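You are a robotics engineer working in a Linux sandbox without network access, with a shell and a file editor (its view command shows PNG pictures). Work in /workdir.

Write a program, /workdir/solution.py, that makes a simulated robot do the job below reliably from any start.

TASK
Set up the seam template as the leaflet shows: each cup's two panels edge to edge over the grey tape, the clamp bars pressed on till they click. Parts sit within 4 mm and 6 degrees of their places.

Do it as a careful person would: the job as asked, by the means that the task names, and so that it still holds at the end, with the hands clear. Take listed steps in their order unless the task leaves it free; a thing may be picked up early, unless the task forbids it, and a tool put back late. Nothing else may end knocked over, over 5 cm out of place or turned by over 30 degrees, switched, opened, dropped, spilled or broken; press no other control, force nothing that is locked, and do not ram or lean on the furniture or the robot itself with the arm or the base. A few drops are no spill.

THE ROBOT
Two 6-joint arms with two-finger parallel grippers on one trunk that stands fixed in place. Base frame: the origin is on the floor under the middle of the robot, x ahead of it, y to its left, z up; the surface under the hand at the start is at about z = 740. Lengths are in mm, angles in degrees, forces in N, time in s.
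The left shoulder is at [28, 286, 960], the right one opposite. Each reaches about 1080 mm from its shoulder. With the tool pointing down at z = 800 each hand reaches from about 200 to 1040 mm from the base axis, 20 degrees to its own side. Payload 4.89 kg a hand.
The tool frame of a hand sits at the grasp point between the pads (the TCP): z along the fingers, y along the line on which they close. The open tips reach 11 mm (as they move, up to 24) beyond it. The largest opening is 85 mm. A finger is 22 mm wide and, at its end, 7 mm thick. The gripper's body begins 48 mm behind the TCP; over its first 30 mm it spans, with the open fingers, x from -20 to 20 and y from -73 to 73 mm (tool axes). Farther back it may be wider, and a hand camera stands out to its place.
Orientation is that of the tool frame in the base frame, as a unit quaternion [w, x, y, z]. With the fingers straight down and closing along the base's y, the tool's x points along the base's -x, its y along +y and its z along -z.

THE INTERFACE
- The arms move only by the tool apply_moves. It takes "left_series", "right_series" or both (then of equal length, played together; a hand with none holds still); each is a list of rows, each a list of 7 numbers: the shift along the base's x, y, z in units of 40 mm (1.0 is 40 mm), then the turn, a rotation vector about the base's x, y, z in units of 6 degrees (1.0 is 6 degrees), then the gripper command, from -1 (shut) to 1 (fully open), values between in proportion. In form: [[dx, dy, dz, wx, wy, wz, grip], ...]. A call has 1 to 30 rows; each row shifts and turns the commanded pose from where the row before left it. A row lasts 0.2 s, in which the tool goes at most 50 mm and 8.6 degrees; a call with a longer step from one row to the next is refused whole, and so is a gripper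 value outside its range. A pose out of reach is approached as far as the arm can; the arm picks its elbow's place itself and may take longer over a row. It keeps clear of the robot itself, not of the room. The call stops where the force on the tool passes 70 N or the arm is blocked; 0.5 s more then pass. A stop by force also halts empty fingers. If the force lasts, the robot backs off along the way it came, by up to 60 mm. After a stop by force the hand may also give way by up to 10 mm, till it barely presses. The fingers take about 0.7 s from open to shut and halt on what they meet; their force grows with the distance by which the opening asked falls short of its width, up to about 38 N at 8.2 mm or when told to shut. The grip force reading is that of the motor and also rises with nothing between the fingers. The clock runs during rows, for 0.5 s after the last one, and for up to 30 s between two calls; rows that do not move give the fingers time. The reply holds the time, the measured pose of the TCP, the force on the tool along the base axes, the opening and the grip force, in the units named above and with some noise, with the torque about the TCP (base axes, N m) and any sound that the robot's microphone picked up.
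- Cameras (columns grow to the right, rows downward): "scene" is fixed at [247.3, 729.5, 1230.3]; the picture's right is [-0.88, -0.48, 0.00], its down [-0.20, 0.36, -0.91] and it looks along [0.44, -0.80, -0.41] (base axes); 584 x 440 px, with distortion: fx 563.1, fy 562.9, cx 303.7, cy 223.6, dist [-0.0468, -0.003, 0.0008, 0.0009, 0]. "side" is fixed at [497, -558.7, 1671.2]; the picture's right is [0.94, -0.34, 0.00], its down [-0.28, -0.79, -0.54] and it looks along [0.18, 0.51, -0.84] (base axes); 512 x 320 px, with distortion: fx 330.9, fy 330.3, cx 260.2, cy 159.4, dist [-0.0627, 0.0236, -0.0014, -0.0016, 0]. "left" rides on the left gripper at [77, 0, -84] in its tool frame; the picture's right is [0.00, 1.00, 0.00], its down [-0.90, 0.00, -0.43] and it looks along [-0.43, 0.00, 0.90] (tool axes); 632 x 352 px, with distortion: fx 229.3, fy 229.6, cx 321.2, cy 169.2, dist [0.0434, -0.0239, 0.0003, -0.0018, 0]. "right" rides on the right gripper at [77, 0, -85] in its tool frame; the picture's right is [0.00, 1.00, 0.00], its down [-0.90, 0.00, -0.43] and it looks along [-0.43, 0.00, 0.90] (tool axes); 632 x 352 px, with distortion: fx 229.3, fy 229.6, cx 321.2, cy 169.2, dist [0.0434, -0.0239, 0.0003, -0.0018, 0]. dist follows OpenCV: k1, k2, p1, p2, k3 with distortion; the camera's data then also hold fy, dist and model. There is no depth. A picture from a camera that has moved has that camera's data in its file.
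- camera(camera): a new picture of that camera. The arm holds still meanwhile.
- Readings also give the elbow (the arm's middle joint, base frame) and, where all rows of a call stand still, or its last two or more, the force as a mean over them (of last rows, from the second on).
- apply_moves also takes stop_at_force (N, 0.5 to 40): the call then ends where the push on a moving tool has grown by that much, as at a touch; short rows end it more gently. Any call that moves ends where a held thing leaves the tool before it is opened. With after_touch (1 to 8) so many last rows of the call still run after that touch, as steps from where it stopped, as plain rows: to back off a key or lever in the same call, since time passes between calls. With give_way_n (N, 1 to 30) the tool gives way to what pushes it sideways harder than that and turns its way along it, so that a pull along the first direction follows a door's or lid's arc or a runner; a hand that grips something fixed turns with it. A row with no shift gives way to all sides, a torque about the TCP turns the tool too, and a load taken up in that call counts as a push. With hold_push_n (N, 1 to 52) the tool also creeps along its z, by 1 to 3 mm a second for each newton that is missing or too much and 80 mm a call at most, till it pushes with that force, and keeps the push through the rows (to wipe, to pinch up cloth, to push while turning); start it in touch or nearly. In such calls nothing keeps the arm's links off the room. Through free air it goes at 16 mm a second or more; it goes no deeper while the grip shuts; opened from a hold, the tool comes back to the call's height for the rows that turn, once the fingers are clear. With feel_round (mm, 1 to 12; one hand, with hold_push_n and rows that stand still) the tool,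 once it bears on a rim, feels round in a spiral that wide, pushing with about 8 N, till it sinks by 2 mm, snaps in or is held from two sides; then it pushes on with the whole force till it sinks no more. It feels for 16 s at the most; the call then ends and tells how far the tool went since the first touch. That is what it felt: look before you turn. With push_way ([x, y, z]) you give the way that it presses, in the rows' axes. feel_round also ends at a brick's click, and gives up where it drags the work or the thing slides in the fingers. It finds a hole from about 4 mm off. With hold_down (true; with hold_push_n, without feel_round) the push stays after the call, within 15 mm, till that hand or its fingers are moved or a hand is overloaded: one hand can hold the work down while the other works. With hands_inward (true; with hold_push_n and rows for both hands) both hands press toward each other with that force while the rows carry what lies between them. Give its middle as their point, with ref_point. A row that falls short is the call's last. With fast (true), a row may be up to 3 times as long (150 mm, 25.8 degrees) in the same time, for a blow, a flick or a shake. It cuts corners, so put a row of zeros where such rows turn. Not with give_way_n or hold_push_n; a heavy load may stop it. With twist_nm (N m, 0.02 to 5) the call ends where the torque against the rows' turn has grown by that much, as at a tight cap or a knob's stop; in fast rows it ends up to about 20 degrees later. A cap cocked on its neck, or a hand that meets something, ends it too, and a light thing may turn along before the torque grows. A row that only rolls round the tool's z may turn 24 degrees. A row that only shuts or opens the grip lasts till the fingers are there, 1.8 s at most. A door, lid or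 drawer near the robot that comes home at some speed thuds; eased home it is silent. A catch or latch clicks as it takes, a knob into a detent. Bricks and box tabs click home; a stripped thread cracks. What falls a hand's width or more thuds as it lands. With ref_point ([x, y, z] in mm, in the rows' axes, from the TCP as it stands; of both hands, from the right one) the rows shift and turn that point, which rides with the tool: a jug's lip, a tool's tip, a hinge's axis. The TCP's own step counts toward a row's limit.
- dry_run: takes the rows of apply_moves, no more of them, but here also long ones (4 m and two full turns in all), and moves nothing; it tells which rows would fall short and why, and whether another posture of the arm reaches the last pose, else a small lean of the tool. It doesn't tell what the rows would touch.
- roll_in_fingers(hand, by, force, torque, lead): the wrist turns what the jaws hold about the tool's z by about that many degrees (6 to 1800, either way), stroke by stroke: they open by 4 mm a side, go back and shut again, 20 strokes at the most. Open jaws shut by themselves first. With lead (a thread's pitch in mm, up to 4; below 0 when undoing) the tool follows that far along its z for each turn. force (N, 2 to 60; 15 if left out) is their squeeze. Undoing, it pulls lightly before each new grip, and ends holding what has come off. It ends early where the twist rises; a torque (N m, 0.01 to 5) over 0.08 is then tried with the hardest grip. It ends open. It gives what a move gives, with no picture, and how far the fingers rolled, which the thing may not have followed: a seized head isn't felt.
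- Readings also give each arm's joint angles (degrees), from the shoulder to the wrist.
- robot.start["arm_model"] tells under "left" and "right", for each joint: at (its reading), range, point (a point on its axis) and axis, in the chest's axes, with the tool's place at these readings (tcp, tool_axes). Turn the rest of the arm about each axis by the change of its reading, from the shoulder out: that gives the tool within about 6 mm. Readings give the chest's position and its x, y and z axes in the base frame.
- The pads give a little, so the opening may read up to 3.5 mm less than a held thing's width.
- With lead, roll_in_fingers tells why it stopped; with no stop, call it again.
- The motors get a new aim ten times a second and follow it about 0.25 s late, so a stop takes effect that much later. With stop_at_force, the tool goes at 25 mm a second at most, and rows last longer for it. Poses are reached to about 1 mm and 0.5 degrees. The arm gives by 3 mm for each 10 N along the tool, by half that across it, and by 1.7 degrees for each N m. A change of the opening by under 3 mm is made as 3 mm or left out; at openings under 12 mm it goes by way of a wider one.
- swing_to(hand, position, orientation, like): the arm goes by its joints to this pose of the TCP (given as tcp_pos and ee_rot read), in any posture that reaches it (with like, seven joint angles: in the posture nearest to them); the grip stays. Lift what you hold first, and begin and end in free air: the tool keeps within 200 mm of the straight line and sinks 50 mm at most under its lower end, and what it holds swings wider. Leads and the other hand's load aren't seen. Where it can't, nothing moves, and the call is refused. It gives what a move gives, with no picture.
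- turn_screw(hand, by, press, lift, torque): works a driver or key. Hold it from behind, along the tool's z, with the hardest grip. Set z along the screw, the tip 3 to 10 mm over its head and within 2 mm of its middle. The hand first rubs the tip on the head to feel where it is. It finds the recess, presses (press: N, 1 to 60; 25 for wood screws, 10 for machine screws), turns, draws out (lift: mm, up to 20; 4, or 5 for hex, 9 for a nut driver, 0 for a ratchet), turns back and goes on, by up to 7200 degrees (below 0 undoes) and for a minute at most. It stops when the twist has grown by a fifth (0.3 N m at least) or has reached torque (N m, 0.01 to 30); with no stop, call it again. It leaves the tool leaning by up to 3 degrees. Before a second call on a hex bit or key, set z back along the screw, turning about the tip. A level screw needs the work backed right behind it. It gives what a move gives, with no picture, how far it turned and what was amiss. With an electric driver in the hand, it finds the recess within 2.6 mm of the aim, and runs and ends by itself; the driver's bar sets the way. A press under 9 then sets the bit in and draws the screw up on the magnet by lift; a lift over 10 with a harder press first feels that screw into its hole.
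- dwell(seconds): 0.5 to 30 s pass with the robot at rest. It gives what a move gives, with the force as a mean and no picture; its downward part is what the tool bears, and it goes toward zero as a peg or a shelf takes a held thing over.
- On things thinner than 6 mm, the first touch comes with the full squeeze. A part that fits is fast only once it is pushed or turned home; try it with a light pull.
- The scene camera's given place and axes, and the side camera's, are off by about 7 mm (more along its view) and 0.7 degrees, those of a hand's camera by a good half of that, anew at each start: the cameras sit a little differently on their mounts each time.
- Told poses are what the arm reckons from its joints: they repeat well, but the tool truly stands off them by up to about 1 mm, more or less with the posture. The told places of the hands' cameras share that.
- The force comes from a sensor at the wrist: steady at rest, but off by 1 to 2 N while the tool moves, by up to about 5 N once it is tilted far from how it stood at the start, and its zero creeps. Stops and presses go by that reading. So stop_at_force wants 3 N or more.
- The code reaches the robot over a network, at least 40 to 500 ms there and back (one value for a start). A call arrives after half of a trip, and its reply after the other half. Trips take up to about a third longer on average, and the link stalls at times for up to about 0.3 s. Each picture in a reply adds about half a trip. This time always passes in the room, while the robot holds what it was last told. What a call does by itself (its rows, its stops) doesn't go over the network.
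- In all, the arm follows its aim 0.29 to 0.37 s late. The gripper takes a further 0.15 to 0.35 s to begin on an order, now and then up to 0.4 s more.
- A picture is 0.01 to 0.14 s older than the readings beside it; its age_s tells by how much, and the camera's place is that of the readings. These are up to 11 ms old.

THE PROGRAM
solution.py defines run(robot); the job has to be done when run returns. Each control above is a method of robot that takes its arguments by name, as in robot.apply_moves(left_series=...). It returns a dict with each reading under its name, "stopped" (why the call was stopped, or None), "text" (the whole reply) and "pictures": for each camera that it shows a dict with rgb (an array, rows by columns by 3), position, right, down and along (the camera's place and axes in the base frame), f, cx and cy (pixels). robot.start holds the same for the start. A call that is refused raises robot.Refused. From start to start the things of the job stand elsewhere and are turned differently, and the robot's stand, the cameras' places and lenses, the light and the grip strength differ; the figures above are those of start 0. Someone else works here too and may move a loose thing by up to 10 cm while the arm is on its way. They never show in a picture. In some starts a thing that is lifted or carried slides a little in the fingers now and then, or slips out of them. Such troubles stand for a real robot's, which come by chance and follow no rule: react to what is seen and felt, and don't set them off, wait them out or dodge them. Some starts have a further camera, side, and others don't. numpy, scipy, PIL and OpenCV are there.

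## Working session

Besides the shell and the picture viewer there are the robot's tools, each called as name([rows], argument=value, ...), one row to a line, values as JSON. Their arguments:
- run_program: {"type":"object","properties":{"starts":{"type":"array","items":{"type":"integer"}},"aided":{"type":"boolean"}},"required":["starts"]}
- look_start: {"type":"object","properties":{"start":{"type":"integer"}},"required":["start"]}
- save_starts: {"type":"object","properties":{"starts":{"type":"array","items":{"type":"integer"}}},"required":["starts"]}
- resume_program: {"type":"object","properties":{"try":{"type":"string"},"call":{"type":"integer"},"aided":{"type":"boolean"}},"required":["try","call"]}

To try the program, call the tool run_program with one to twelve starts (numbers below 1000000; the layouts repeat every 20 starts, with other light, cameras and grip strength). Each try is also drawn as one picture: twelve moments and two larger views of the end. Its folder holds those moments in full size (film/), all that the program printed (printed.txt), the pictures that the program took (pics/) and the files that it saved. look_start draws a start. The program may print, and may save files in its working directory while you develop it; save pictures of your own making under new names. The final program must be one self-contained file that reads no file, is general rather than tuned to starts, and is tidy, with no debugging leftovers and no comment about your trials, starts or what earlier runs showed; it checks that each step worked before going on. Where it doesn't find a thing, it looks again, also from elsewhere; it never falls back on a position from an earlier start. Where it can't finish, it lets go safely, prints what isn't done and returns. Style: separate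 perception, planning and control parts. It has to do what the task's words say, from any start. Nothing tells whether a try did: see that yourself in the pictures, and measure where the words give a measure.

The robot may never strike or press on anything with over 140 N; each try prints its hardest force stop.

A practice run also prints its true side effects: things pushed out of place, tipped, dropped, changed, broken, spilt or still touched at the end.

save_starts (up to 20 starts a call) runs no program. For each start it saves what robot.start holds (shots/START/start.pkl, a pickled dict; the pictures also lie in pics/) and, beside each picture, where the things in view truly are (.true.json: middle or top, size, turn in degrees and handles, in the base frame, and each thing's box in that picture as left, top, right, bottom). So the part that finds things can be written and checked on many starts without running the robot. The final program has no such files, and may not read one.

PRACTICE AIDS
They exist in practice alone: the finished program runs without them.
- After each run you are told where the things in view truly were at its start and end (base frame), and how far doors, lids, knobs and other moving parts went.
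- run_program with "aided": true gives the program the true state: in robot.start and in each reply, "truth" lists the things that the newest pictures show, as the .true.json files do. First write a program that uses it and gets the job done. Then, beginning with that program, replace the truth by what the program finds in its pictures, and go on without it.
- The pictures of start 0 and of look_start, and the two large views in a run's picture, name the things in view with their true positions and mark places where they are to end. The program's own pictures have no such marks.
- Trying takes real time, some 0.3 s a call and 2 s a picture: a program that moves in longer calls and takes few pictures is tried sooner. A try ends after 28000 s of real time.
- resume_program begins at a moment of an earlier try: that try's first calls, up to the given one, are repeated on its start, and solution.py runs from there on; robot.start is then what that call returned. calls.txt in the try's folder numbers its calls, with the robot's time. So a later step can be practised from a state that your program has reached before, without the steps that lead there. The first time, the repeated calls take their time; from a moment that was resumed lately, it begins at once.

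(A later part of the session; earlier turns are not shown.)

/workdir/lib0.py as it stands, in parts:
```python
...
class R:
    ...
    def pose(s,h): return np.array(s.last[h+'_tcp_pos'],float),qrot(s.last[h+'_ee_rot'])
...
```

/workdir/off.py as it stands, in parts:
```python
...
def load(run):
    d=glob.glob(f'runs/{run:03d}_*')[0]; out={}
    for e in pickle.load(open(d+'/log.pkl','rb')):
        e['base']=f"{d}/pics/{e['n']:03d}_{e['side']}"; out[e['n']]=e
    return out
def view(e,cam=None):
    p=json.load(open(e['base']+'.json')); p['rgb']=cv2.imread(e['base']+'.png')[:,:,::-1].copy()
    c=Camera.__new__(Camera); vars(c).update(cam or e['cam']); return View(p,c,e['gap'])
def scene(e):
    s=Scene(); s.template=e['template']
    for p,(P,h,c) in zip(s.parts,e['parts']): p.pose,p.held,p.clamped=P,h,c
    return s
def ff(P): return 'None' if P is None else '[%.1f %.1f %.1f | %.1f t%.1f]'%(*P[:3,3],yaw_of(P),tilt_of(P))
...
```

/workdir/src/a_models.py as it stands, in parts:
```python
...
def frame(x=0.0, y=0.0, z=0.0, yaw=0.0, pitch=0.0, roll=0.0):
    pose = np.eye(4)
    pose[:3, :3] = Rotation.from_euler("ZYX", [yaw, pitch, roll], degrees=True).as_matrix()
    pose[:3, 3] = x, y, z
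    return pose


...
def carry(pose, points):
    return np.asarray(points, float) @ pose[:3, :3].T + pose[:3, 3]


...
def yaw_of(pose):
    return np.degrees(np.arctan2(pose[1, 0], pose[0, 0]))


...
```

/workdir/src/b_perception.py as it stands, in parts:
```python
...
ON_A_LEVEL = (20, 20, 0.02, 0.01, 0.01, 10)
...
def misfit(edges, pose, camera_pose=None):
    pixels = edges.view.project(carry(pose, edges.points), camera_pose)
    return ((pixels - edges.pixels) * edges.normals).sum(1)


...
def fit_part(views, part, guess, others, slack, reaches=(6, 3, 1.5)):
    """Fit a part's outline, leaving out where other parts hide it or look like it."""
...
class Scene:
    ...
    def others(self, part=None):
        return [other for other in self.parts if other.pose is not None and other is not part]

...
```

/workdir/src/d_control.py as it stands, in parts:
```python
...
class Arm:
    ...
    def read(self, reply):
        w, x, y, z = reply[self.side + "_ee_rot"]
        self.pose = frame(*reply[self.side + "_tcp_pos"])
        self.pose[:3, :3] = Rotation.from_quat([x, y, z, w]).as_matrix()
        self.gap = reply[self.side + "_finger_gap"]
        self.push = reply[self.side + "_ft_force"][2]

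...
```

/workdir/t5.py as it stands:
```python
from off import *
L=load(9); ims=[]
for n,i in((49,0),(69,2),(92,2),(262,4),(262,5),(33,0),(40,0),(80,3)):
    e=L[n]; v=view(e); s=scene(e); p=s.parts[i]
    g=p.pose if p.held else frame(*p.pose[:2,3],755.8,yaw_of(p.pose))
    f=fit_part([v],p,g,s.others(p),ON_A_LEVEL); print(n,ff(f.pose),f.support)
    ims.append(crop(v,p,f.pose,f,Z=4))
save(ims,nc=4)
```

View /workdir/tmp/a.png

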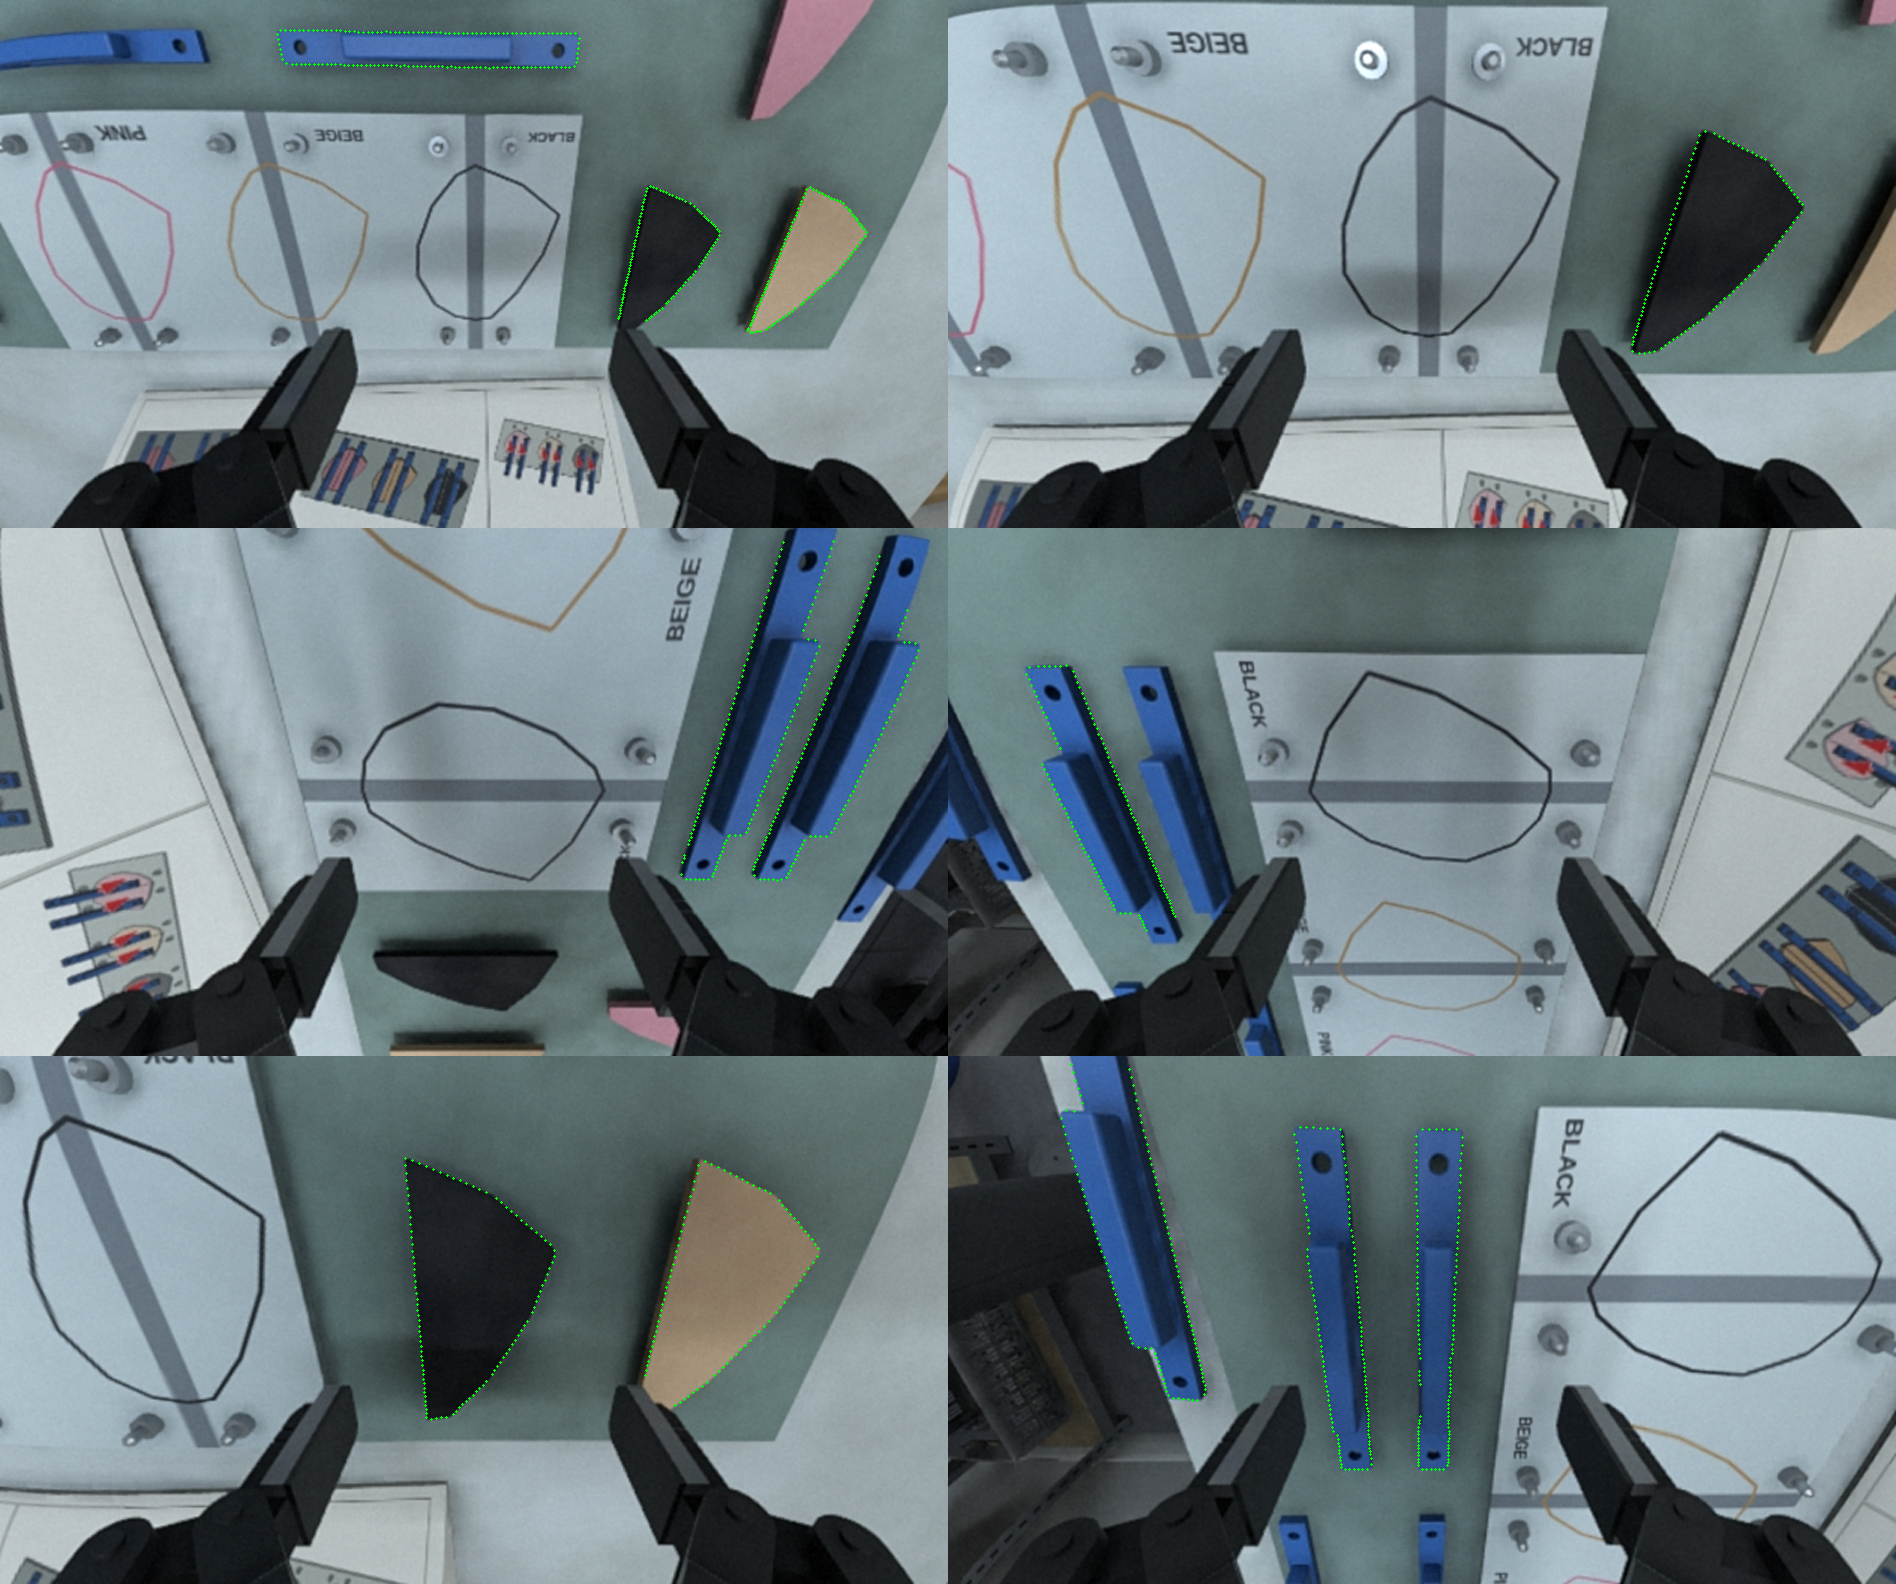

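```bash
cd /workdir; ls runs/009_start0/pics | grep png | tr '\n' ' '; grep -c camera runs/009_start0/calls.txt; sed -n 45,52p runs/009_start0/calls.txt
```

```text
000_left.png 000_right.png 000_scene.png 000_side.png 004_left.png 006_left.png 009_left.png 012_left.png 014_left.png 025_right.png 027_right.png 030_right.png 033_right.png 035_right.png 046_left.png 055_left.png 066_left.png 069_left.png 072_left.png 082_left.png 090_left.png 095_right.png 103_right.png 115_right.png 117_right.png 119_right.png 123_right.png 125_right.png 137_right.png 145_right.png 147_right.png 149_right.png 158_right.png 167_right.png 180_right.png 183_right.png 187_left.png 195_left.png 203_left.png 207_right.png 211_right.png 213_right.png 215_right.png 218_right.png 220_right.png 232_right.png 243_right.png 245_right.png 248_right.png 250_right.png 252_right.png 256_right.png 258_right.png 261_right.png 263_right.png 266_right.png 268_right.png 272_right.png 275_right.png 282_right.png 291_right.png 302_right.png 305_right.png 312_right.png 315_right.png 323_right.png 325_right.png 333_right.png 336_right.png 343_right.png 355_left.png 359_right.png 361_right.png 69
45 131.9 s apply_moves
46 133.8 s apply_moves
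47 136.0 s apply_moves
48 137.7 s apply_moves
49 138.0 s camera
50 140.4 s apply_moves
51 142.2 s apply_moves
52 142.4 s camera
```

```bash
cd /workdir; python - <<'E'
s=open('off.py').read()
s=s.replace('''    for e in pickle.load(open(d+'/log.pkl','rb')):
        e['base']=f"{d}/pics/{e['n']:03d}_{e['side']}"; out[e['n']]=e''','''    fs=sorted((f[:-4] for f in glob.glob(d+'/pics/*.png') if '/000_' not in f),key=lambda f:int(f.split('/')[-1].split('_')[0]))
    for e,f in zip(pickle.load(open(d+'/log.pkl','rb')),fs):
        assert f.endswith(e['side']); e['base']=f; out[e['n']]=e''')
open('off.py','w').write(s)
E
python t5.py
```

```text
49 [784.2 83.8 755.8 | -0.2 t0.0] 0.7477477477477478
69 [787.1 -47.0 755.8 | -0.3 t0.0] 0.8899082568807339
92 [778.9 -45.7 755.8 | -0.4 t0.0] 0.5137614678899083
262 [786.5 -173.2 755.8 | -0.1 t0.0] 1.0
262 [786.3 -172.9 755.8 | -0.1 t0.0] 0.9272727272727272
33 [795.5 197.5 755.8 | 0.2 t0.0] 1.0
40 [786.9 82.7 782.1 | 0.1 t0.1] 0.9361702127659575
80 [784.0 -56.5 782.3 | 0.5 t0.3] 0.7674418604651163
```

View /workdir/tmp/a.png

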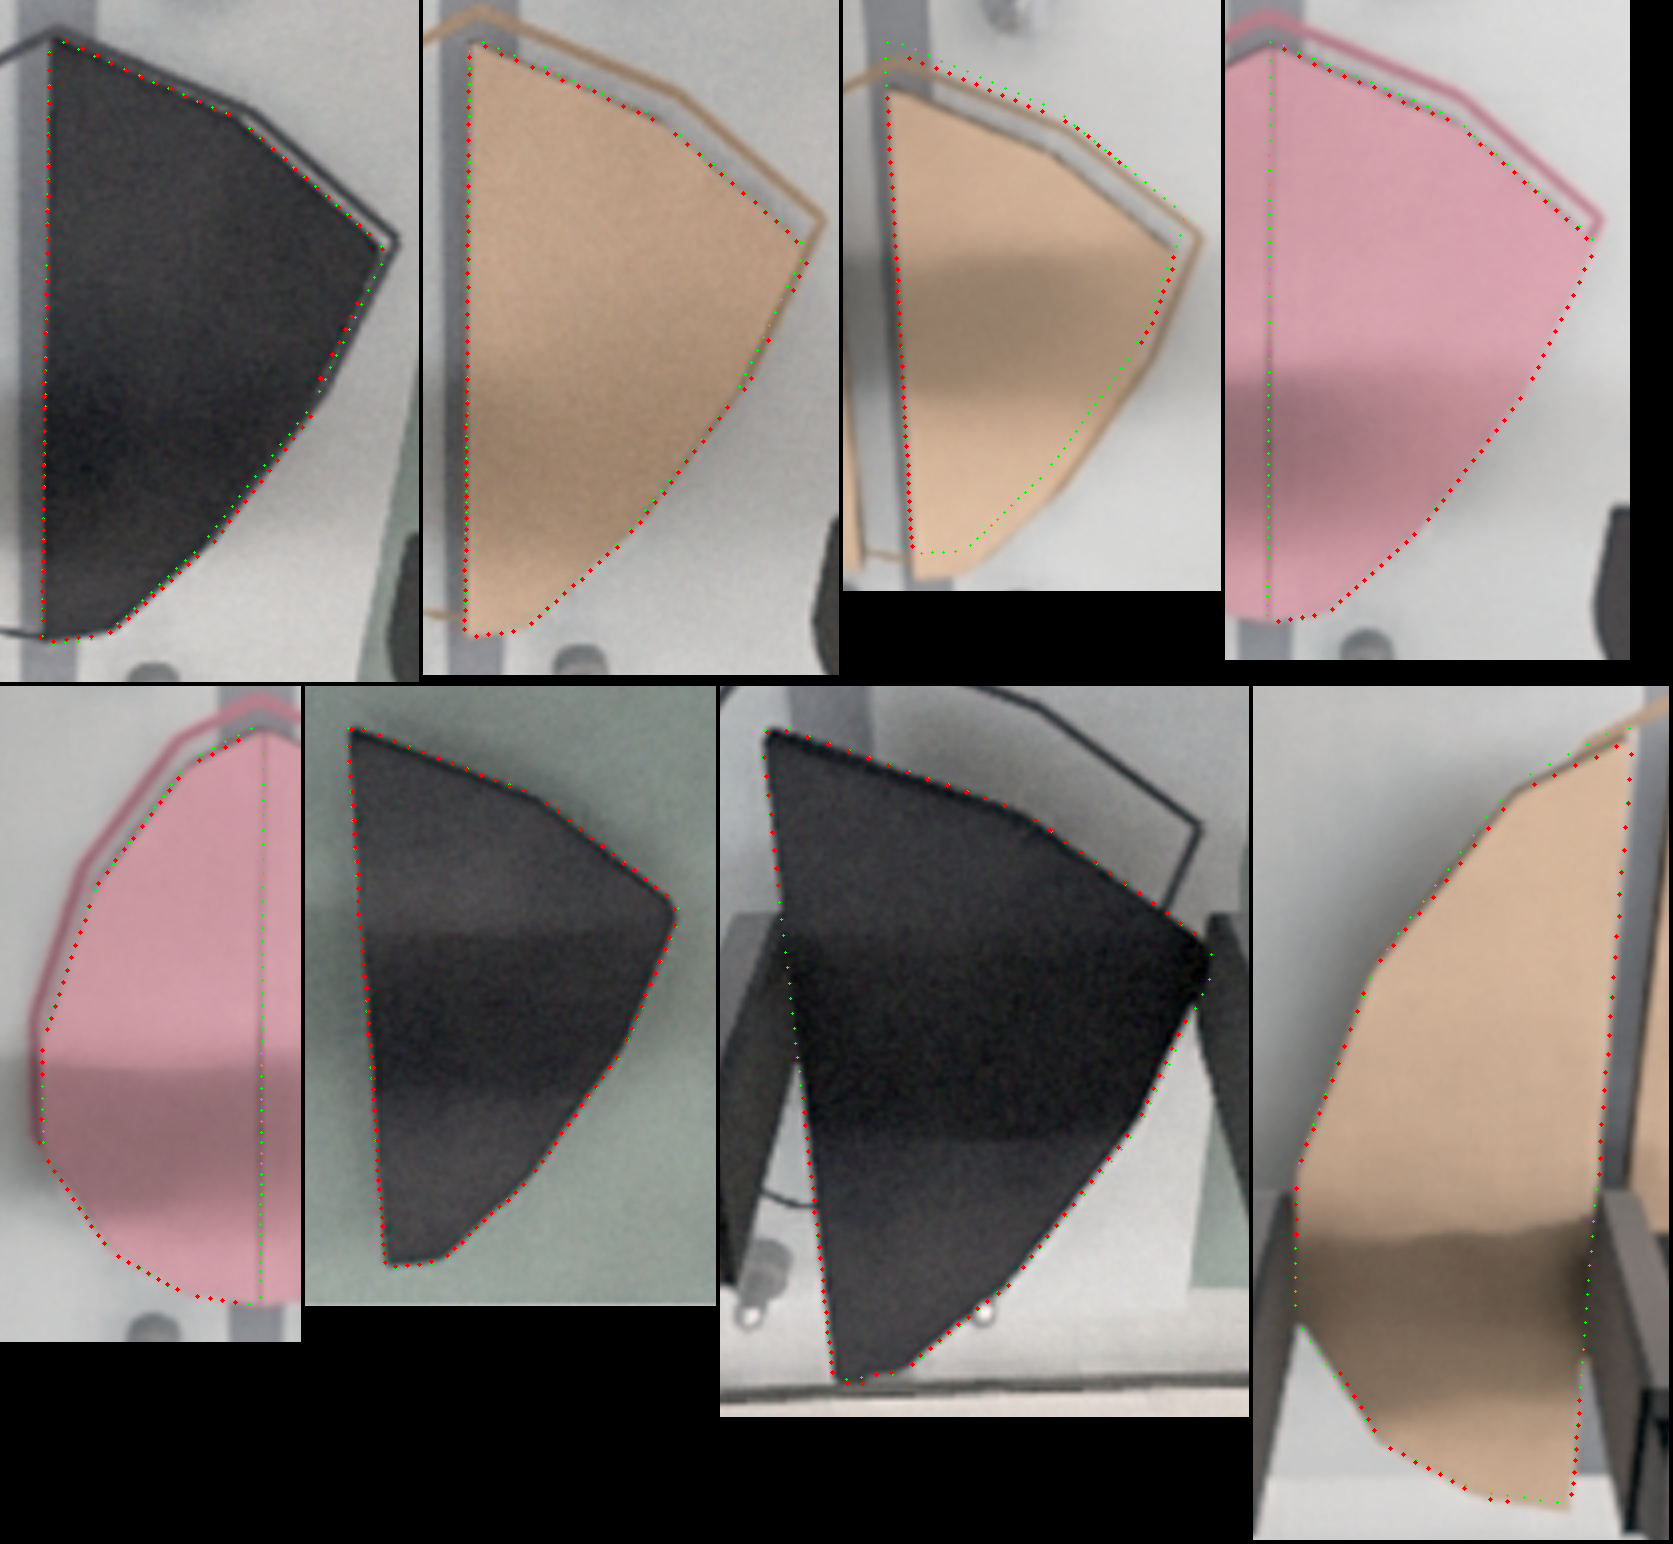

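```bash
cd /workdir; cat > t6.py <<'E'
from off import *
L=load(9)
for n,i in((33,0),(54,2),(155,4),(73,3),(173,5),(236,5),(264,11),(281,8),(283,8)):
    e=L[n]; v=view(e); s=scene(e); p=s.parts[i]
    g=frame(*p.pose[:2,3],755.8-8*(i>5),yaw_of(p.pose))
    f=fit_part([v],p,g,s.others(p),ON_A_LEVEL); E=f.edges[0]; r=-misfit(E,f.pose)
    o=p.shape.prisms[0].outline; pr=p.shape.prisms[0]
    k=(E.points@pr.normals[:len(o)].T-pr.offsets[:len(o)]).argmax(1)
    mm=norm(carry(f.pose,E.points)-v.pose[:3,3],axis=1)/229
    print(n,p,ff(f.pose),round(f.support,2),'px',np.array([np.median(r[k==j]) for j in range(len(o))]))
    if i>5: print('    ',r.round(1))
E
python t6.py; grep -n "set_down" -A8 runs/009_start0/trace.txt | cut -c1-120 | sed -n 1,60p
```

```text
33 black wide panel [795.5 197.5 755.8 | 0.2 t0.0] 1.0 px [-0.61 -0.23 -0.26 -0.43 -0.11 -0.22 -0.19]
54 beige wide panel [794.7 297.7 755.8 | 0.1 t0.0] 1.0 px [ 0.4   0.47  0.25 -0.16  0.11  0.29  0.07]
155 pink wide panel [639.4 247.7 755.8 | 0.2 t0.0] 1.0 px [ 0.43  0.46  0.4  -0.17  0.14  0.23  0.12]
73 beige slim panel [638.9 -343.2 755.8 | 0.0 t0.0] 1.0 px [-0.52  0.19  0.18  0.01 -0.16  0.01  0.03  0.  ]
173 pink slim panel [794.3 -293.1 755.8 | 0.0 t0.0] 1.0 px [-0.41  0.26  0.23  0.01  0.01 -0.12  0.08  0.01]
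236 pink slim panel [794.3 -293.3 755.8 | 0.0 t0.0] 1.0 px [-0.6   0.34  0.01  0.02 -0.01 -0.04  0.03  0.03]
264 clamp bar [609.6 -284.9 747.8 | 161.6 t0.0] 0.81 px [-0.02  0.13 -0.02  0.43]
     [ 0.1  0.2  0.2  0.3  0.2  0.1  0.1  0.1  0.  -0.  -0.  -0.1 -0.2 -0.4 -0.4 -0.3 -0.2 -0.1  0.   0.1  0.1  0.1 -0.1 -0.  -0.1 -0.2 -0.3 -0.4 -0.6 -0.7 -0.6 -0.6 -0.7 -0.6 -0.3 -0.1 -0.2 -0.1 -0.3
 -0.2 -0.2 -0.3 -0.3 -0.4 -0.5 -0.4 -0.1  0.2  0.3  0.4  0.4  0.4  0.4  0.2  0.2  0.4  0.2  0.2  0.1  0.2  0.2  0.2  0.3  0.2  0.1  0.   0.   0.1  0.2  0.2  0.2  0.1 -0.3 -0.1 -0.   0.1  0.1  0.2
  0.2  0.2  0.3  0.2  0.3  0.3  0.3  0.3  0.2 -0.2 -1.6 -1.7 -0.7 -0.8 -0.8 -0.6 -1.  -0.7 -1.  -1.1 -0.9 -1.6 -1.7 -1.  -0.8 -0.4 -0.1  0.1  0.   0.   0.1 -0.1 -0.   0.1  0.1  0.1  0.  -0.  -0.1
  0.4  0.5  0.4  0.3  0.4  0.4]
281 clamp bar [577.5 -148.6 747.8 | 90.0 t0.0] 1.0 px [-0.09  0.09 -0.08  0.41]
     [ 0.3  0.2  0.2  0.2  0.2  0.2  0.2  0.1 -0.  -0.1 -0.2 -0.2 -0.1 -0.1 -0.   0.1 -0.  -0.1 -0.2 -0.3 -0.4 -0.4 -0.4 -0.5 -0.5 -0.6 -0.7 -0.6 -0.5 -0.4 -0.3 -0.1 -0.1 -0.3 -0.5 -0.4 -0.4 -0.6 -0.5
 -0.4 -0.3 -0.4 -0.3 -0.5 -0.2  0.1  0.1  0.2  0.   0.1  0.1  0.1 -0.  -0.   0.   0.   0.3  0.3  0.3  0.3  0.2  0.1  0.1  0.1 -0.1  0.   0.1  0.   0.1  0.1  0.2  0.2  0.3  0.4  0.3  0.3  0.4  0.4
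  0.3  0.2  0.2  0.  -0.   0.  -0.   0.1  0.  -0.1 -0.1 -0.3 -0.4 -0.4 -0.3 -0.3 -0.5 -0.4 -0.4 -0.4 -0.3 -0.4 -0.3 -0.5 -0.6 -0.6 -0.7 -0.6 -0.8 -0.7 -0.6 -0.6 -0.4 -0.4 -0.4 -0.3 -0.2 -0.2 -0.
  0.  -0.  -0.   0.1 -0.   0.   0.1  0.1  0.2  0.2  0.2  0.2  0.2  0.1  0.  -0.1 -0.1 -0.1 -0.1 -0.1 -0.2  0.1  0.5  0.5  0.5  0.4  0.3]
283 clamp bar [577.7 -148.9 747.8 | 89.9 t0.0] 0.83 px [-0.06  0.72 -0.28  0.12]
     [ 0.2  0.2  0.2  0.3  0.3  0.2  0.1 -0.1 -0.  -0.1  0.   0.1  0.1  0.1  0.2  0.1  0.3 -0.1 -0.1 -0.5 -0.4 -0.4 -0.4 -0.2 -0.   0.1 -0.1  0.  -1.4 -1.6 -1.5 -1.6 -1.2 -1.1 -0.8 -0.5 -1.2 -0.9 -1.2
 -1.2 -0.8 -0.9 -0.8 -0.9 -0.8 -0.8 -0.8 -0.5 -0.5 -0.4 -0.2  0.   0.1  0.2  0.3  0.3  0.4  0.3  0.2  0.3  0.2  0.1  0.   0.7  0.8  0.8  0.8  0.5  0.6  0.3  0.4  0.4  0.3  0.3  0.2  0.2  0.4  0.3
  0.3 -0.1 -0.4 -0.7 -0.9 -0.9 -1.  -1.1 -1.2 -1.1 -1.1 -1.1 -0.9 -0.8 -1.  -0.7 -0.9 -0.8 -0.9 -1.  -1.  -0.9 -0.9 -1.1 -0.9 -0.8 -0.7 -0.9 -1.1 -1.2 -1.4 -1.6 -1.5 -0.9 -0.8 -0.1 -0.1  0.   0.3
  0.3  0.4  0.4  0.3  0.3  0.3  0.1  0.2  0.2  0.2  0.  -0.   0.1  0.1  0.2  0.  -0.   0.   0.1  0.2  0.1  0.1  0.1  0.1]
82:> set_down
83-  #42 127s l n6 g6.0 [761.5, 111.1, 781.9] F [-0.2, 0.2, 0.0] gap 54.4  
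84-  #43 128s l n2 g- [762.2, 110.0, 781.6] F [-0.3, 0.1, -0.2] gap 54.4  
85-  #44 129s l n2 g- [761.8, 111.0, 782.7] F [0.0, -0.1, -0.2] gap 54.4  
86-  #45 132s l n9 g3.5 [761.7, 111.1, 776.9] F [-0.1, 0.1, 0.2] gap 54.4  stopped in row 9 (left hand): the force on th
87-  #46 134s l n3 g- [761.7, 111.1, 776.9] F [0.0, 0.0, -0.2] gap 59.6  
88-> inspect black left
89-  #47 136s l n6 g- [761.9, 111.2, 800.4] F [-0.2, 0.0, -0.3] gap 59.6  
90-  #48 138s l n4 g- [785.1, 84.5, 821.1] F [-0.1, 0.0, -0.4] gap 85.1  
--
137:> set_down
138-  #64 168s l n6 g6.0 [765.1, -19.6, 780.5] F [0.0, 0.0, 0.1] gap 54.4  
139-  #65 170s l n9 g3.5 [765.0, -19.5, 776.5] F [0.4, -0.2, 0.8] gap 54.4  stopped in row 9 (left hand): the force on t
140-  #66 172s l n3 g- [765.0, -19.5, 776.5] F [-0.1, 0.0, 0.0] gap 59.6  
141-> inspect beige left
142-  #67 174s l n6 g- [765.0, -19.3, 800.8] F [0.0, -0.2, -0.7] gap 59.6  
143-  #68 176s l n4 g- [785.3, -45.4, 820.6] F [0.0, 0.3, -0.2] gap 85.1  
144-  #69 picture left
145-    update 0.2s template [785.4 -45.2 755.8 | 0.1 t0.0]
--
167:> set_down
168-  #82 207s r n6 g6.0 [797.2, -78.9, 781.6] F [-0.4, -1.4, 0.9] gap 41.2  
169-  #83 209s r n2 g- [797.9, -79.7, 781.7] F [-0.3, -0.6, 0.5] gap 41.2  
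170-  #84 210s r n2 g- [796.3, -79.5, 782.4] F [-0.7, -0.3, 0.3] gap 41.2  
171-  #85 211s r n2 g- [798.1, -79.6, 781.6] F [-0.8, -0.9, 0.8] gap 41.2  
172-  #86 214s r n8 g3.5 [797.7, -79.5, 778.5] F [-0.4, -1.2, 1.8] gap 41.2  stopped in row 7 (right hand): the force on
173-  #87 216s r n3 g- [797.7, -79.5, 778.6] F [-0.6, -1.1, 0.9] gap 46.1  
174-> inspect beige right
175-  #88 218s r n6 g- [797.5, -79.3, 803.4] F [0.1, -0.4, 0.2] gap 46.1  
--
214:> set_down
215-  #112 257s r n6 g6.0 [763.2, -19.6, 779.5] F [-0.4, -1.0, 0.5] gap 54.7  
216-  #113 259s r n9 g3.5 [763.3, -20.0, 776.4] F [0.0, -0.9, 1.7] gap 54.7  stopped in row 7 (right hand): the force on
217-  #114 261s r n3 g- [763.2, -20.0, 776.4] F [-0.1, -0.7, 0.9] gap 59.6  
218-> inspect beige right
219-  #115 263s r n6 g- [763.0, -20.0, 800.5] F [-0.5, -1.4, 0.2] gap 59.6  
220-  #116 265s r n4 g- [784.6, -43.6, 821.0] F [-0.7, -0.1, 0.6] gap 85.1  
221-  #117 picture right
222-    update 0.1s template [784.8 -44.1 755.8 | 0.0 t0.0]
--
302:> set_down
303-  #164 356s l n6 g6.0 [756.9, -149.6, 779.4] F [-0.1, 0.0, -0.1] gap 54.4  
304-  #165 358s l n8 g3.5 [757.2, -149.7, 776.5] F [0.0, 0.1, 0.4] gap 54.4  stopped in row 7 (left hand): the force on 
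305-  #166 360s l n3 g- [757.2, -149.6, 776.4] F [-0.1, 0.3, 0.3] gap 59.6  
306-> inspect pink left
307-  #167 362s l n6 g- [756.9, -149.6, 801.0] F [0.0, -0.1, -0.6] gap 59.6  
308-  #168 364s l n4 g- [772.3, -163.0, 812.6] F [-0.3, 0.3, -0.4] gap 85.1  
309-  #169 picture left
310-    update 0.1s template [785.1 -44.8 755.8 | 0.2 t0.0]
--
359:> set_down
360-  #198 416s r n6 g6.0 [762.9, -149.4, 780.8] F [0.0, -0.5, 0.9] gap 54.7  
361-  #199 418s r n2 g- [763.5, -150.0, 779.8] F [-0.4, -0.8, 1.0] gap 54.7  
362-  #200 419s r n2 g- [763.5, -149.9, 779.9] F [-0.1, -0.8, 1.0] gap 54.7  
363-  #201 420s r n2 g- [762.5, -150.5, 779.9] F [-0.2, -0.8, 0.7] gap 54.7  
364-  #202 423s r n8 g3.5 [762.9, -149.3, 776.5] F [0.1, -0.8, 1.9] gap 54.7  stopped in row 7 (right hand): the force o
365-  #203 425s r n3 g- [762.9, -149.3, 776.5] F [0.3, -0.9, 0.6] gap 59.6  
366-> inspect pink right
367-  #204 427s r n6 g- [762.8, -149.1, 800.9] F [-0.3, -1.2, 0.6] gap 59.6  
--
```

```bash
cd /workdir && ls && cat build.sh && cat src/a_models.py
```

```text
build.sh
core.py
lib0.py
meas1.py
mont.py
off.py
perc.py
pics
runs
shots
solution.py
src
start0
t1.py
t2.py
t3.py
t4.py
t5.py
t6.py
tmp
vis0.py
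#!/bin/bash
cd /workdir
cat src/a_models.py src/b_perception.py src/c_planning.py src/d_control.py src/e_job.py > core.py
if [ "$1" = final ]; then cp core.py solution.py; else cat core.py src/z_debug.py > solution.py; fi
python -c "import solution" && wc -l core.py
"""Set up the seam template: lay each cup's two panels edge to edge, then clamp them.

The parts are, in this order: geometry, the shapes of the things, perception (hand cameras),
planning, control and the job itself. Lengths are in mm, angles in degrees, forces in N.
A pose is a 4 x 4 matrix in the base frame.
"""
from collections import Counter, namedtuple
from functools import lru_cache
from itertools import product

import cv2
import numpy as np
from numpy.linalg import inv, norm
from scipy.ndimage import gaussian_filter1d
from scipy.spatial.transform import Rotation

# ======================================================================================
# Geometry
# ======================================================================================


def frame(x=0.0, y=0.0, z=0.0, yaw=0.0, pitch=0.0, roll=0.0):
    pose = np.eye(4)
    pose[:3, :3] = Rotation.from_euler("ZYX", [yaw, pitch, roll], degrees=True).as_matrix()
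    pose[:3, 3] = x, y, z
    return pose


def small_move(step):
    """The pose for a shift (first three numbers) and a rotation vector (last three)."""
    pose = np.eye(4)
    pose[:3, :3] = cv2.Rodrigues(np.radians(step[3:6]))[0]
    pose[:3, 3] = step[:3]
    return pose


def carry(pose, points):
    return np.asarray(points, float) @ pose[:3, :3].T + pose[:3, 3]


def raised(pose, height):
    return frame(z=height) @ pose


def yaw_of(pose):
    return np.degrees(np.arctan2(pose[1, 0], pose[0, 0]))


def tilt_of(pose):
    return np.degrees(np.arccos(np.clip(pose[2, 2], -1, 1)))


def turn_between(first, second):
    return Rotation.from_matrix(second[:3, :3] @ first[:3, :3].T).as_rotvec(degrees=True)


def is_near(first, second, distance, angle):
    return (norm(first[:3, 3] - second[:3, 3]) <= distance
            and norm(turn_between(first, second)) <= angle)


def rectangle(x0, x1, y0, y1):
    return np.array([(x0, y0), (x1, y0), (x1, y1), (x0, y1)], float)


def along_line(start, end, spacing, margin=0.0):
    """Evenly spaced points on a line, keeping a margin from its ends."""
    start, end = np.asarray(start, float), np.asarray(end, float)
    length = norm(end - start)
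    count = max(0, round((length - 2 * margin) / spacing))
    distance = margin + (np.arange(count) + 0.5) / count * (length - 2 * margin)
    return start + np.outer(distance / length, end - start)


class Prism:
    """A convex outline (anticlockwise) extruded along z, with sample points on its edges."""

    def __init__(self, outline, bottom, top):
        self.outline = np.asarray(outline, float)
        self.bottom, self.top = bottom, top
        count = len(self.outline)
        low = np.c_[self.outline, np.full(count, bottom)]
        high = np.c_[self.outline, np.full(count, top)]
        self.corners = np.vstack([low, high])
        sides = np.cross(np.roll(low, -1, 0) - low, (0, 0, 1))
        self.normals = np.vstack([sides / norm(sides, axis=1)[:, None], (0, 0, -1), (0, 0, 1)])
        self.offsets = np.r_[(self.normals[:count] * low).sum(1), -bottom, top]
        points, tangents, faces = [], [], []
        for i in range(count):
            j = (i + 1) % count
            for start, end, pair in ((low[i], low[j], (i, count)),
                                     (high[i], high[j], (i, count + 1)),
                                     (low[j], high[j], (i, j))):
                line = along_line(start, end, 2.5, min(1.0, norm(end - start) / 4))
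                points.append(line)
                tangents += [(end - start) / norm(end - start)] * len(line)
                faces += [pair] * len(line)
        self.points = np.vstack(points)
        self.tangents, self.faces = np.array(tangents), np.array(faces)

    def distance(self, points):
        """How far the points lie outside (below 0: inside)."""
        return (points @ self.normals.T - self.offsets).max(-1)

    def entry(self, eye, points, margin=0.0):
        """Where the rays from the eye enter: 0 at the eye, 1 at the points, inf for a miss."""
        slope = (points - eye) @ self.normals.T
        slope[np.abs(slope) < 1e-9] = 1e-9
        cut = (self.offsets + margin - self.normals @ eye) / slope
        first = np.where(slope < 0, cut, -np.inf).max(-1)
        last = np.where(slope > 0, cut, np.inf).min(-1)
        return np.where((first < last) & (last > 0), first, np.inf)

    def rim(self, eye):
        """The edge points that bound the prism as seen from the eye: places, tangents, outward."""
        facing = self.normals @ eye > self.offsets
        on_rim = facing[self.faces[:, 0]] != facing[self.faces[:, 1]]
        outward = self.normals[self.faces[on_rim]].sum(1)
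        return self.points[on_rim], self.tangents[on_rim], outward


def corners_of(solids):
    """The corners of solids, each given as a prism and its pose."""
    return np.vstack([carry(pose, prism.corners) for prism, pose in solids])


def clearance(first, second):
    """The distance between two groups of solids (below 0: they overlap)."""
    least = np.inf
    for prism, pose in first:
        for other, other_pose in second:
            between = inv(other_pose) @ pose
            least = min(least, other.distance(carry(between, prism.points)).min(),
                        prism.distance(carry(inv(between), other.points)).min())
    return least


# ======================================================================================
# The shapes of the things
# ======================================================================================

TABLE_HEIGHT = 740.0
BOARD_THICKNESS = 8.0
BOARD_REACH = 225.0

# The template's frame lies in the middle of its top face: x along the seams, away from the
# printed names, y toward the black cup. The cups are listed in the leaflet's order.
PLATE = Prism(rectangle(-90, 90, -195, 195), -8.0, 0.0)
CUPS = {"black": 130.0, "beige": 0.0, "pink": -130.0}
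TAPE_HALF_WIDTH = 6.0
PRINTED_OUTLINE = np.array([
    (59.9, 0.0), (57.8, 12.3), (34.6, 31.4), (2.5, 48.6), (-27.0, 57.1), (-47.5, 31.1),
    (-59.9, 0.0), (-53.5, -12.4), (-32.8, -29.1), (-4.4, -40.4), (20.5, -42.6), (45.4, -31.0),
    (56.5, -15.5)])
PIN_ALONG, PIN_ACROSS, PIN_SHOULDER, PIN_HEIGHT = 72.0, 22.0, 5.0, 14.0
PIN = Prism([(6.5 * np.cos(a), 6.5 * np.sin(a)) for a in np.arange(8) * np.pi / 4], 0.0, PIN_HEIGHT)
SEATS = [(colour, frame(0, cup + y, PIN_SHOULDER))
         for colour, cup in CUPS.items() for y in (PIN_ACROSS, -PIN_ACROSS)]
PIN_PLACES = [frame(x, seat[1, 3]) for _, seat in SEATS for x in (-PIN_ALONG, PIN_ALONG)]

# A panel's frame lies on its underside, in the middle of its straight edge; a bar's in the
# middle of its underside, x along it. The fingers close along y, over `width`, with their tips
# at height `tip` and about one of the `grips` (x, y).
Shape = namedtuple("Shape", "name prisms width tip grips")
WIDE = Shape("wide panel",
             [Prism([(58, 0), (56, 12), (33, 30), (2, 47), (-26, 55), (-46, 30), (-58, 0)], 0, 5)],
             54.6, 0.0, [(-22, 27.3), (-30, 27.3)])
SLIM = Shape("slim panel",
             [Prism([(-58, 0), (-52, -12), (-31, -28), (-4, -39), (20, -41), (44, -30), (55, -15),
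                     (58, 0)], 0, 5)],
             41.0, 0.0, [(12, -20.5), (24, -20.5), (0, -20.2)])
BAR = Shape("clamp bar",
            [Prism(rectangle(-83, 83, -8, 8), 0, 5), Prism(rectangle(-44.5, 44.5, -5.4, 5.4), 5, 18.4)],
            12.0, 9.5, [(0, 0), (-12, 0), (12, 0)])

FINGERS_DOWN = np.diag([-1.0, 1.0, -1.0, 1.0])
FINGER_WIDTH, FINGER_THICKNESS, PAD_LENGTH, FULL_OPENING = 22.0, 7.0, 38.0, 85.0


def tip_reach(gap):
    """How far the fingertips stand beyond the TCP at this opening."""
    return np.interp(gap, [0, 12, 25, 41, 55, 70, 85], [24.0, 24.3, 23.9, 22.3, 19.9, 16.2, 10.7])


@lru_cache(maxsize=None)
def finger_solids(gap):
    """The pads and their links at this opening, as (prism, pose in the tool frame)."""
    pad, tip = gap / 2, float(tip_reach(gap))
    root = tip - PAD_LENGTH
    sections = [
        ([(pad, root), (pad + 12, root), (pad + FINGER_THICKNESS, tip), (pad, tip)], 11.0),
        ([(pad + 1, root - 12), (pad + 26, root - 22), (pad + 26, root - 4), (pad + 12, root + 14),
          (pad + 1, root)], 14.0),
        ([(7, -60), (58, -60), (pad + 24, root - 14), (pad + 4, root - 8)], 17.0)]
    across = np.array([[0, 0, 1, 0], [1, 0, 0, 0], [0, 1, 0, 0], [0, 0, 0, 1]], float)
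    return [(Prism(cv2.convexHull(np.float32(outline))[:, 0], -half, half), frame(yaw=turn) @ across)
            for outline, half in sections for turn in (0, 180)]


def fingers_at(tool, gap):
    return [(prism, tool @ place) for prism, place in finger_solids(round(gap))]


class Part:
    """A loose part and what is known of it; its pose is None while it is not found."""

    def __init__(self, shape, colour):
        self.shape, self.colour, self.pose = shape, colour, None
        self.held = self.clamped = False

    def __str__(self):
        return self.shape.name if self.shape is BAR else f"{self.colour} {self.shape.name}"

    def solids(self, pose=None):
        return [(prism, self.pose if pose is None else pose) for prism in self.shape.prisms]

    def corners(self, pose=None):
        return corners_of(self.solids(pose))

    def middle(self, pose=None):
        return self.corners(pose).mean(0)
```

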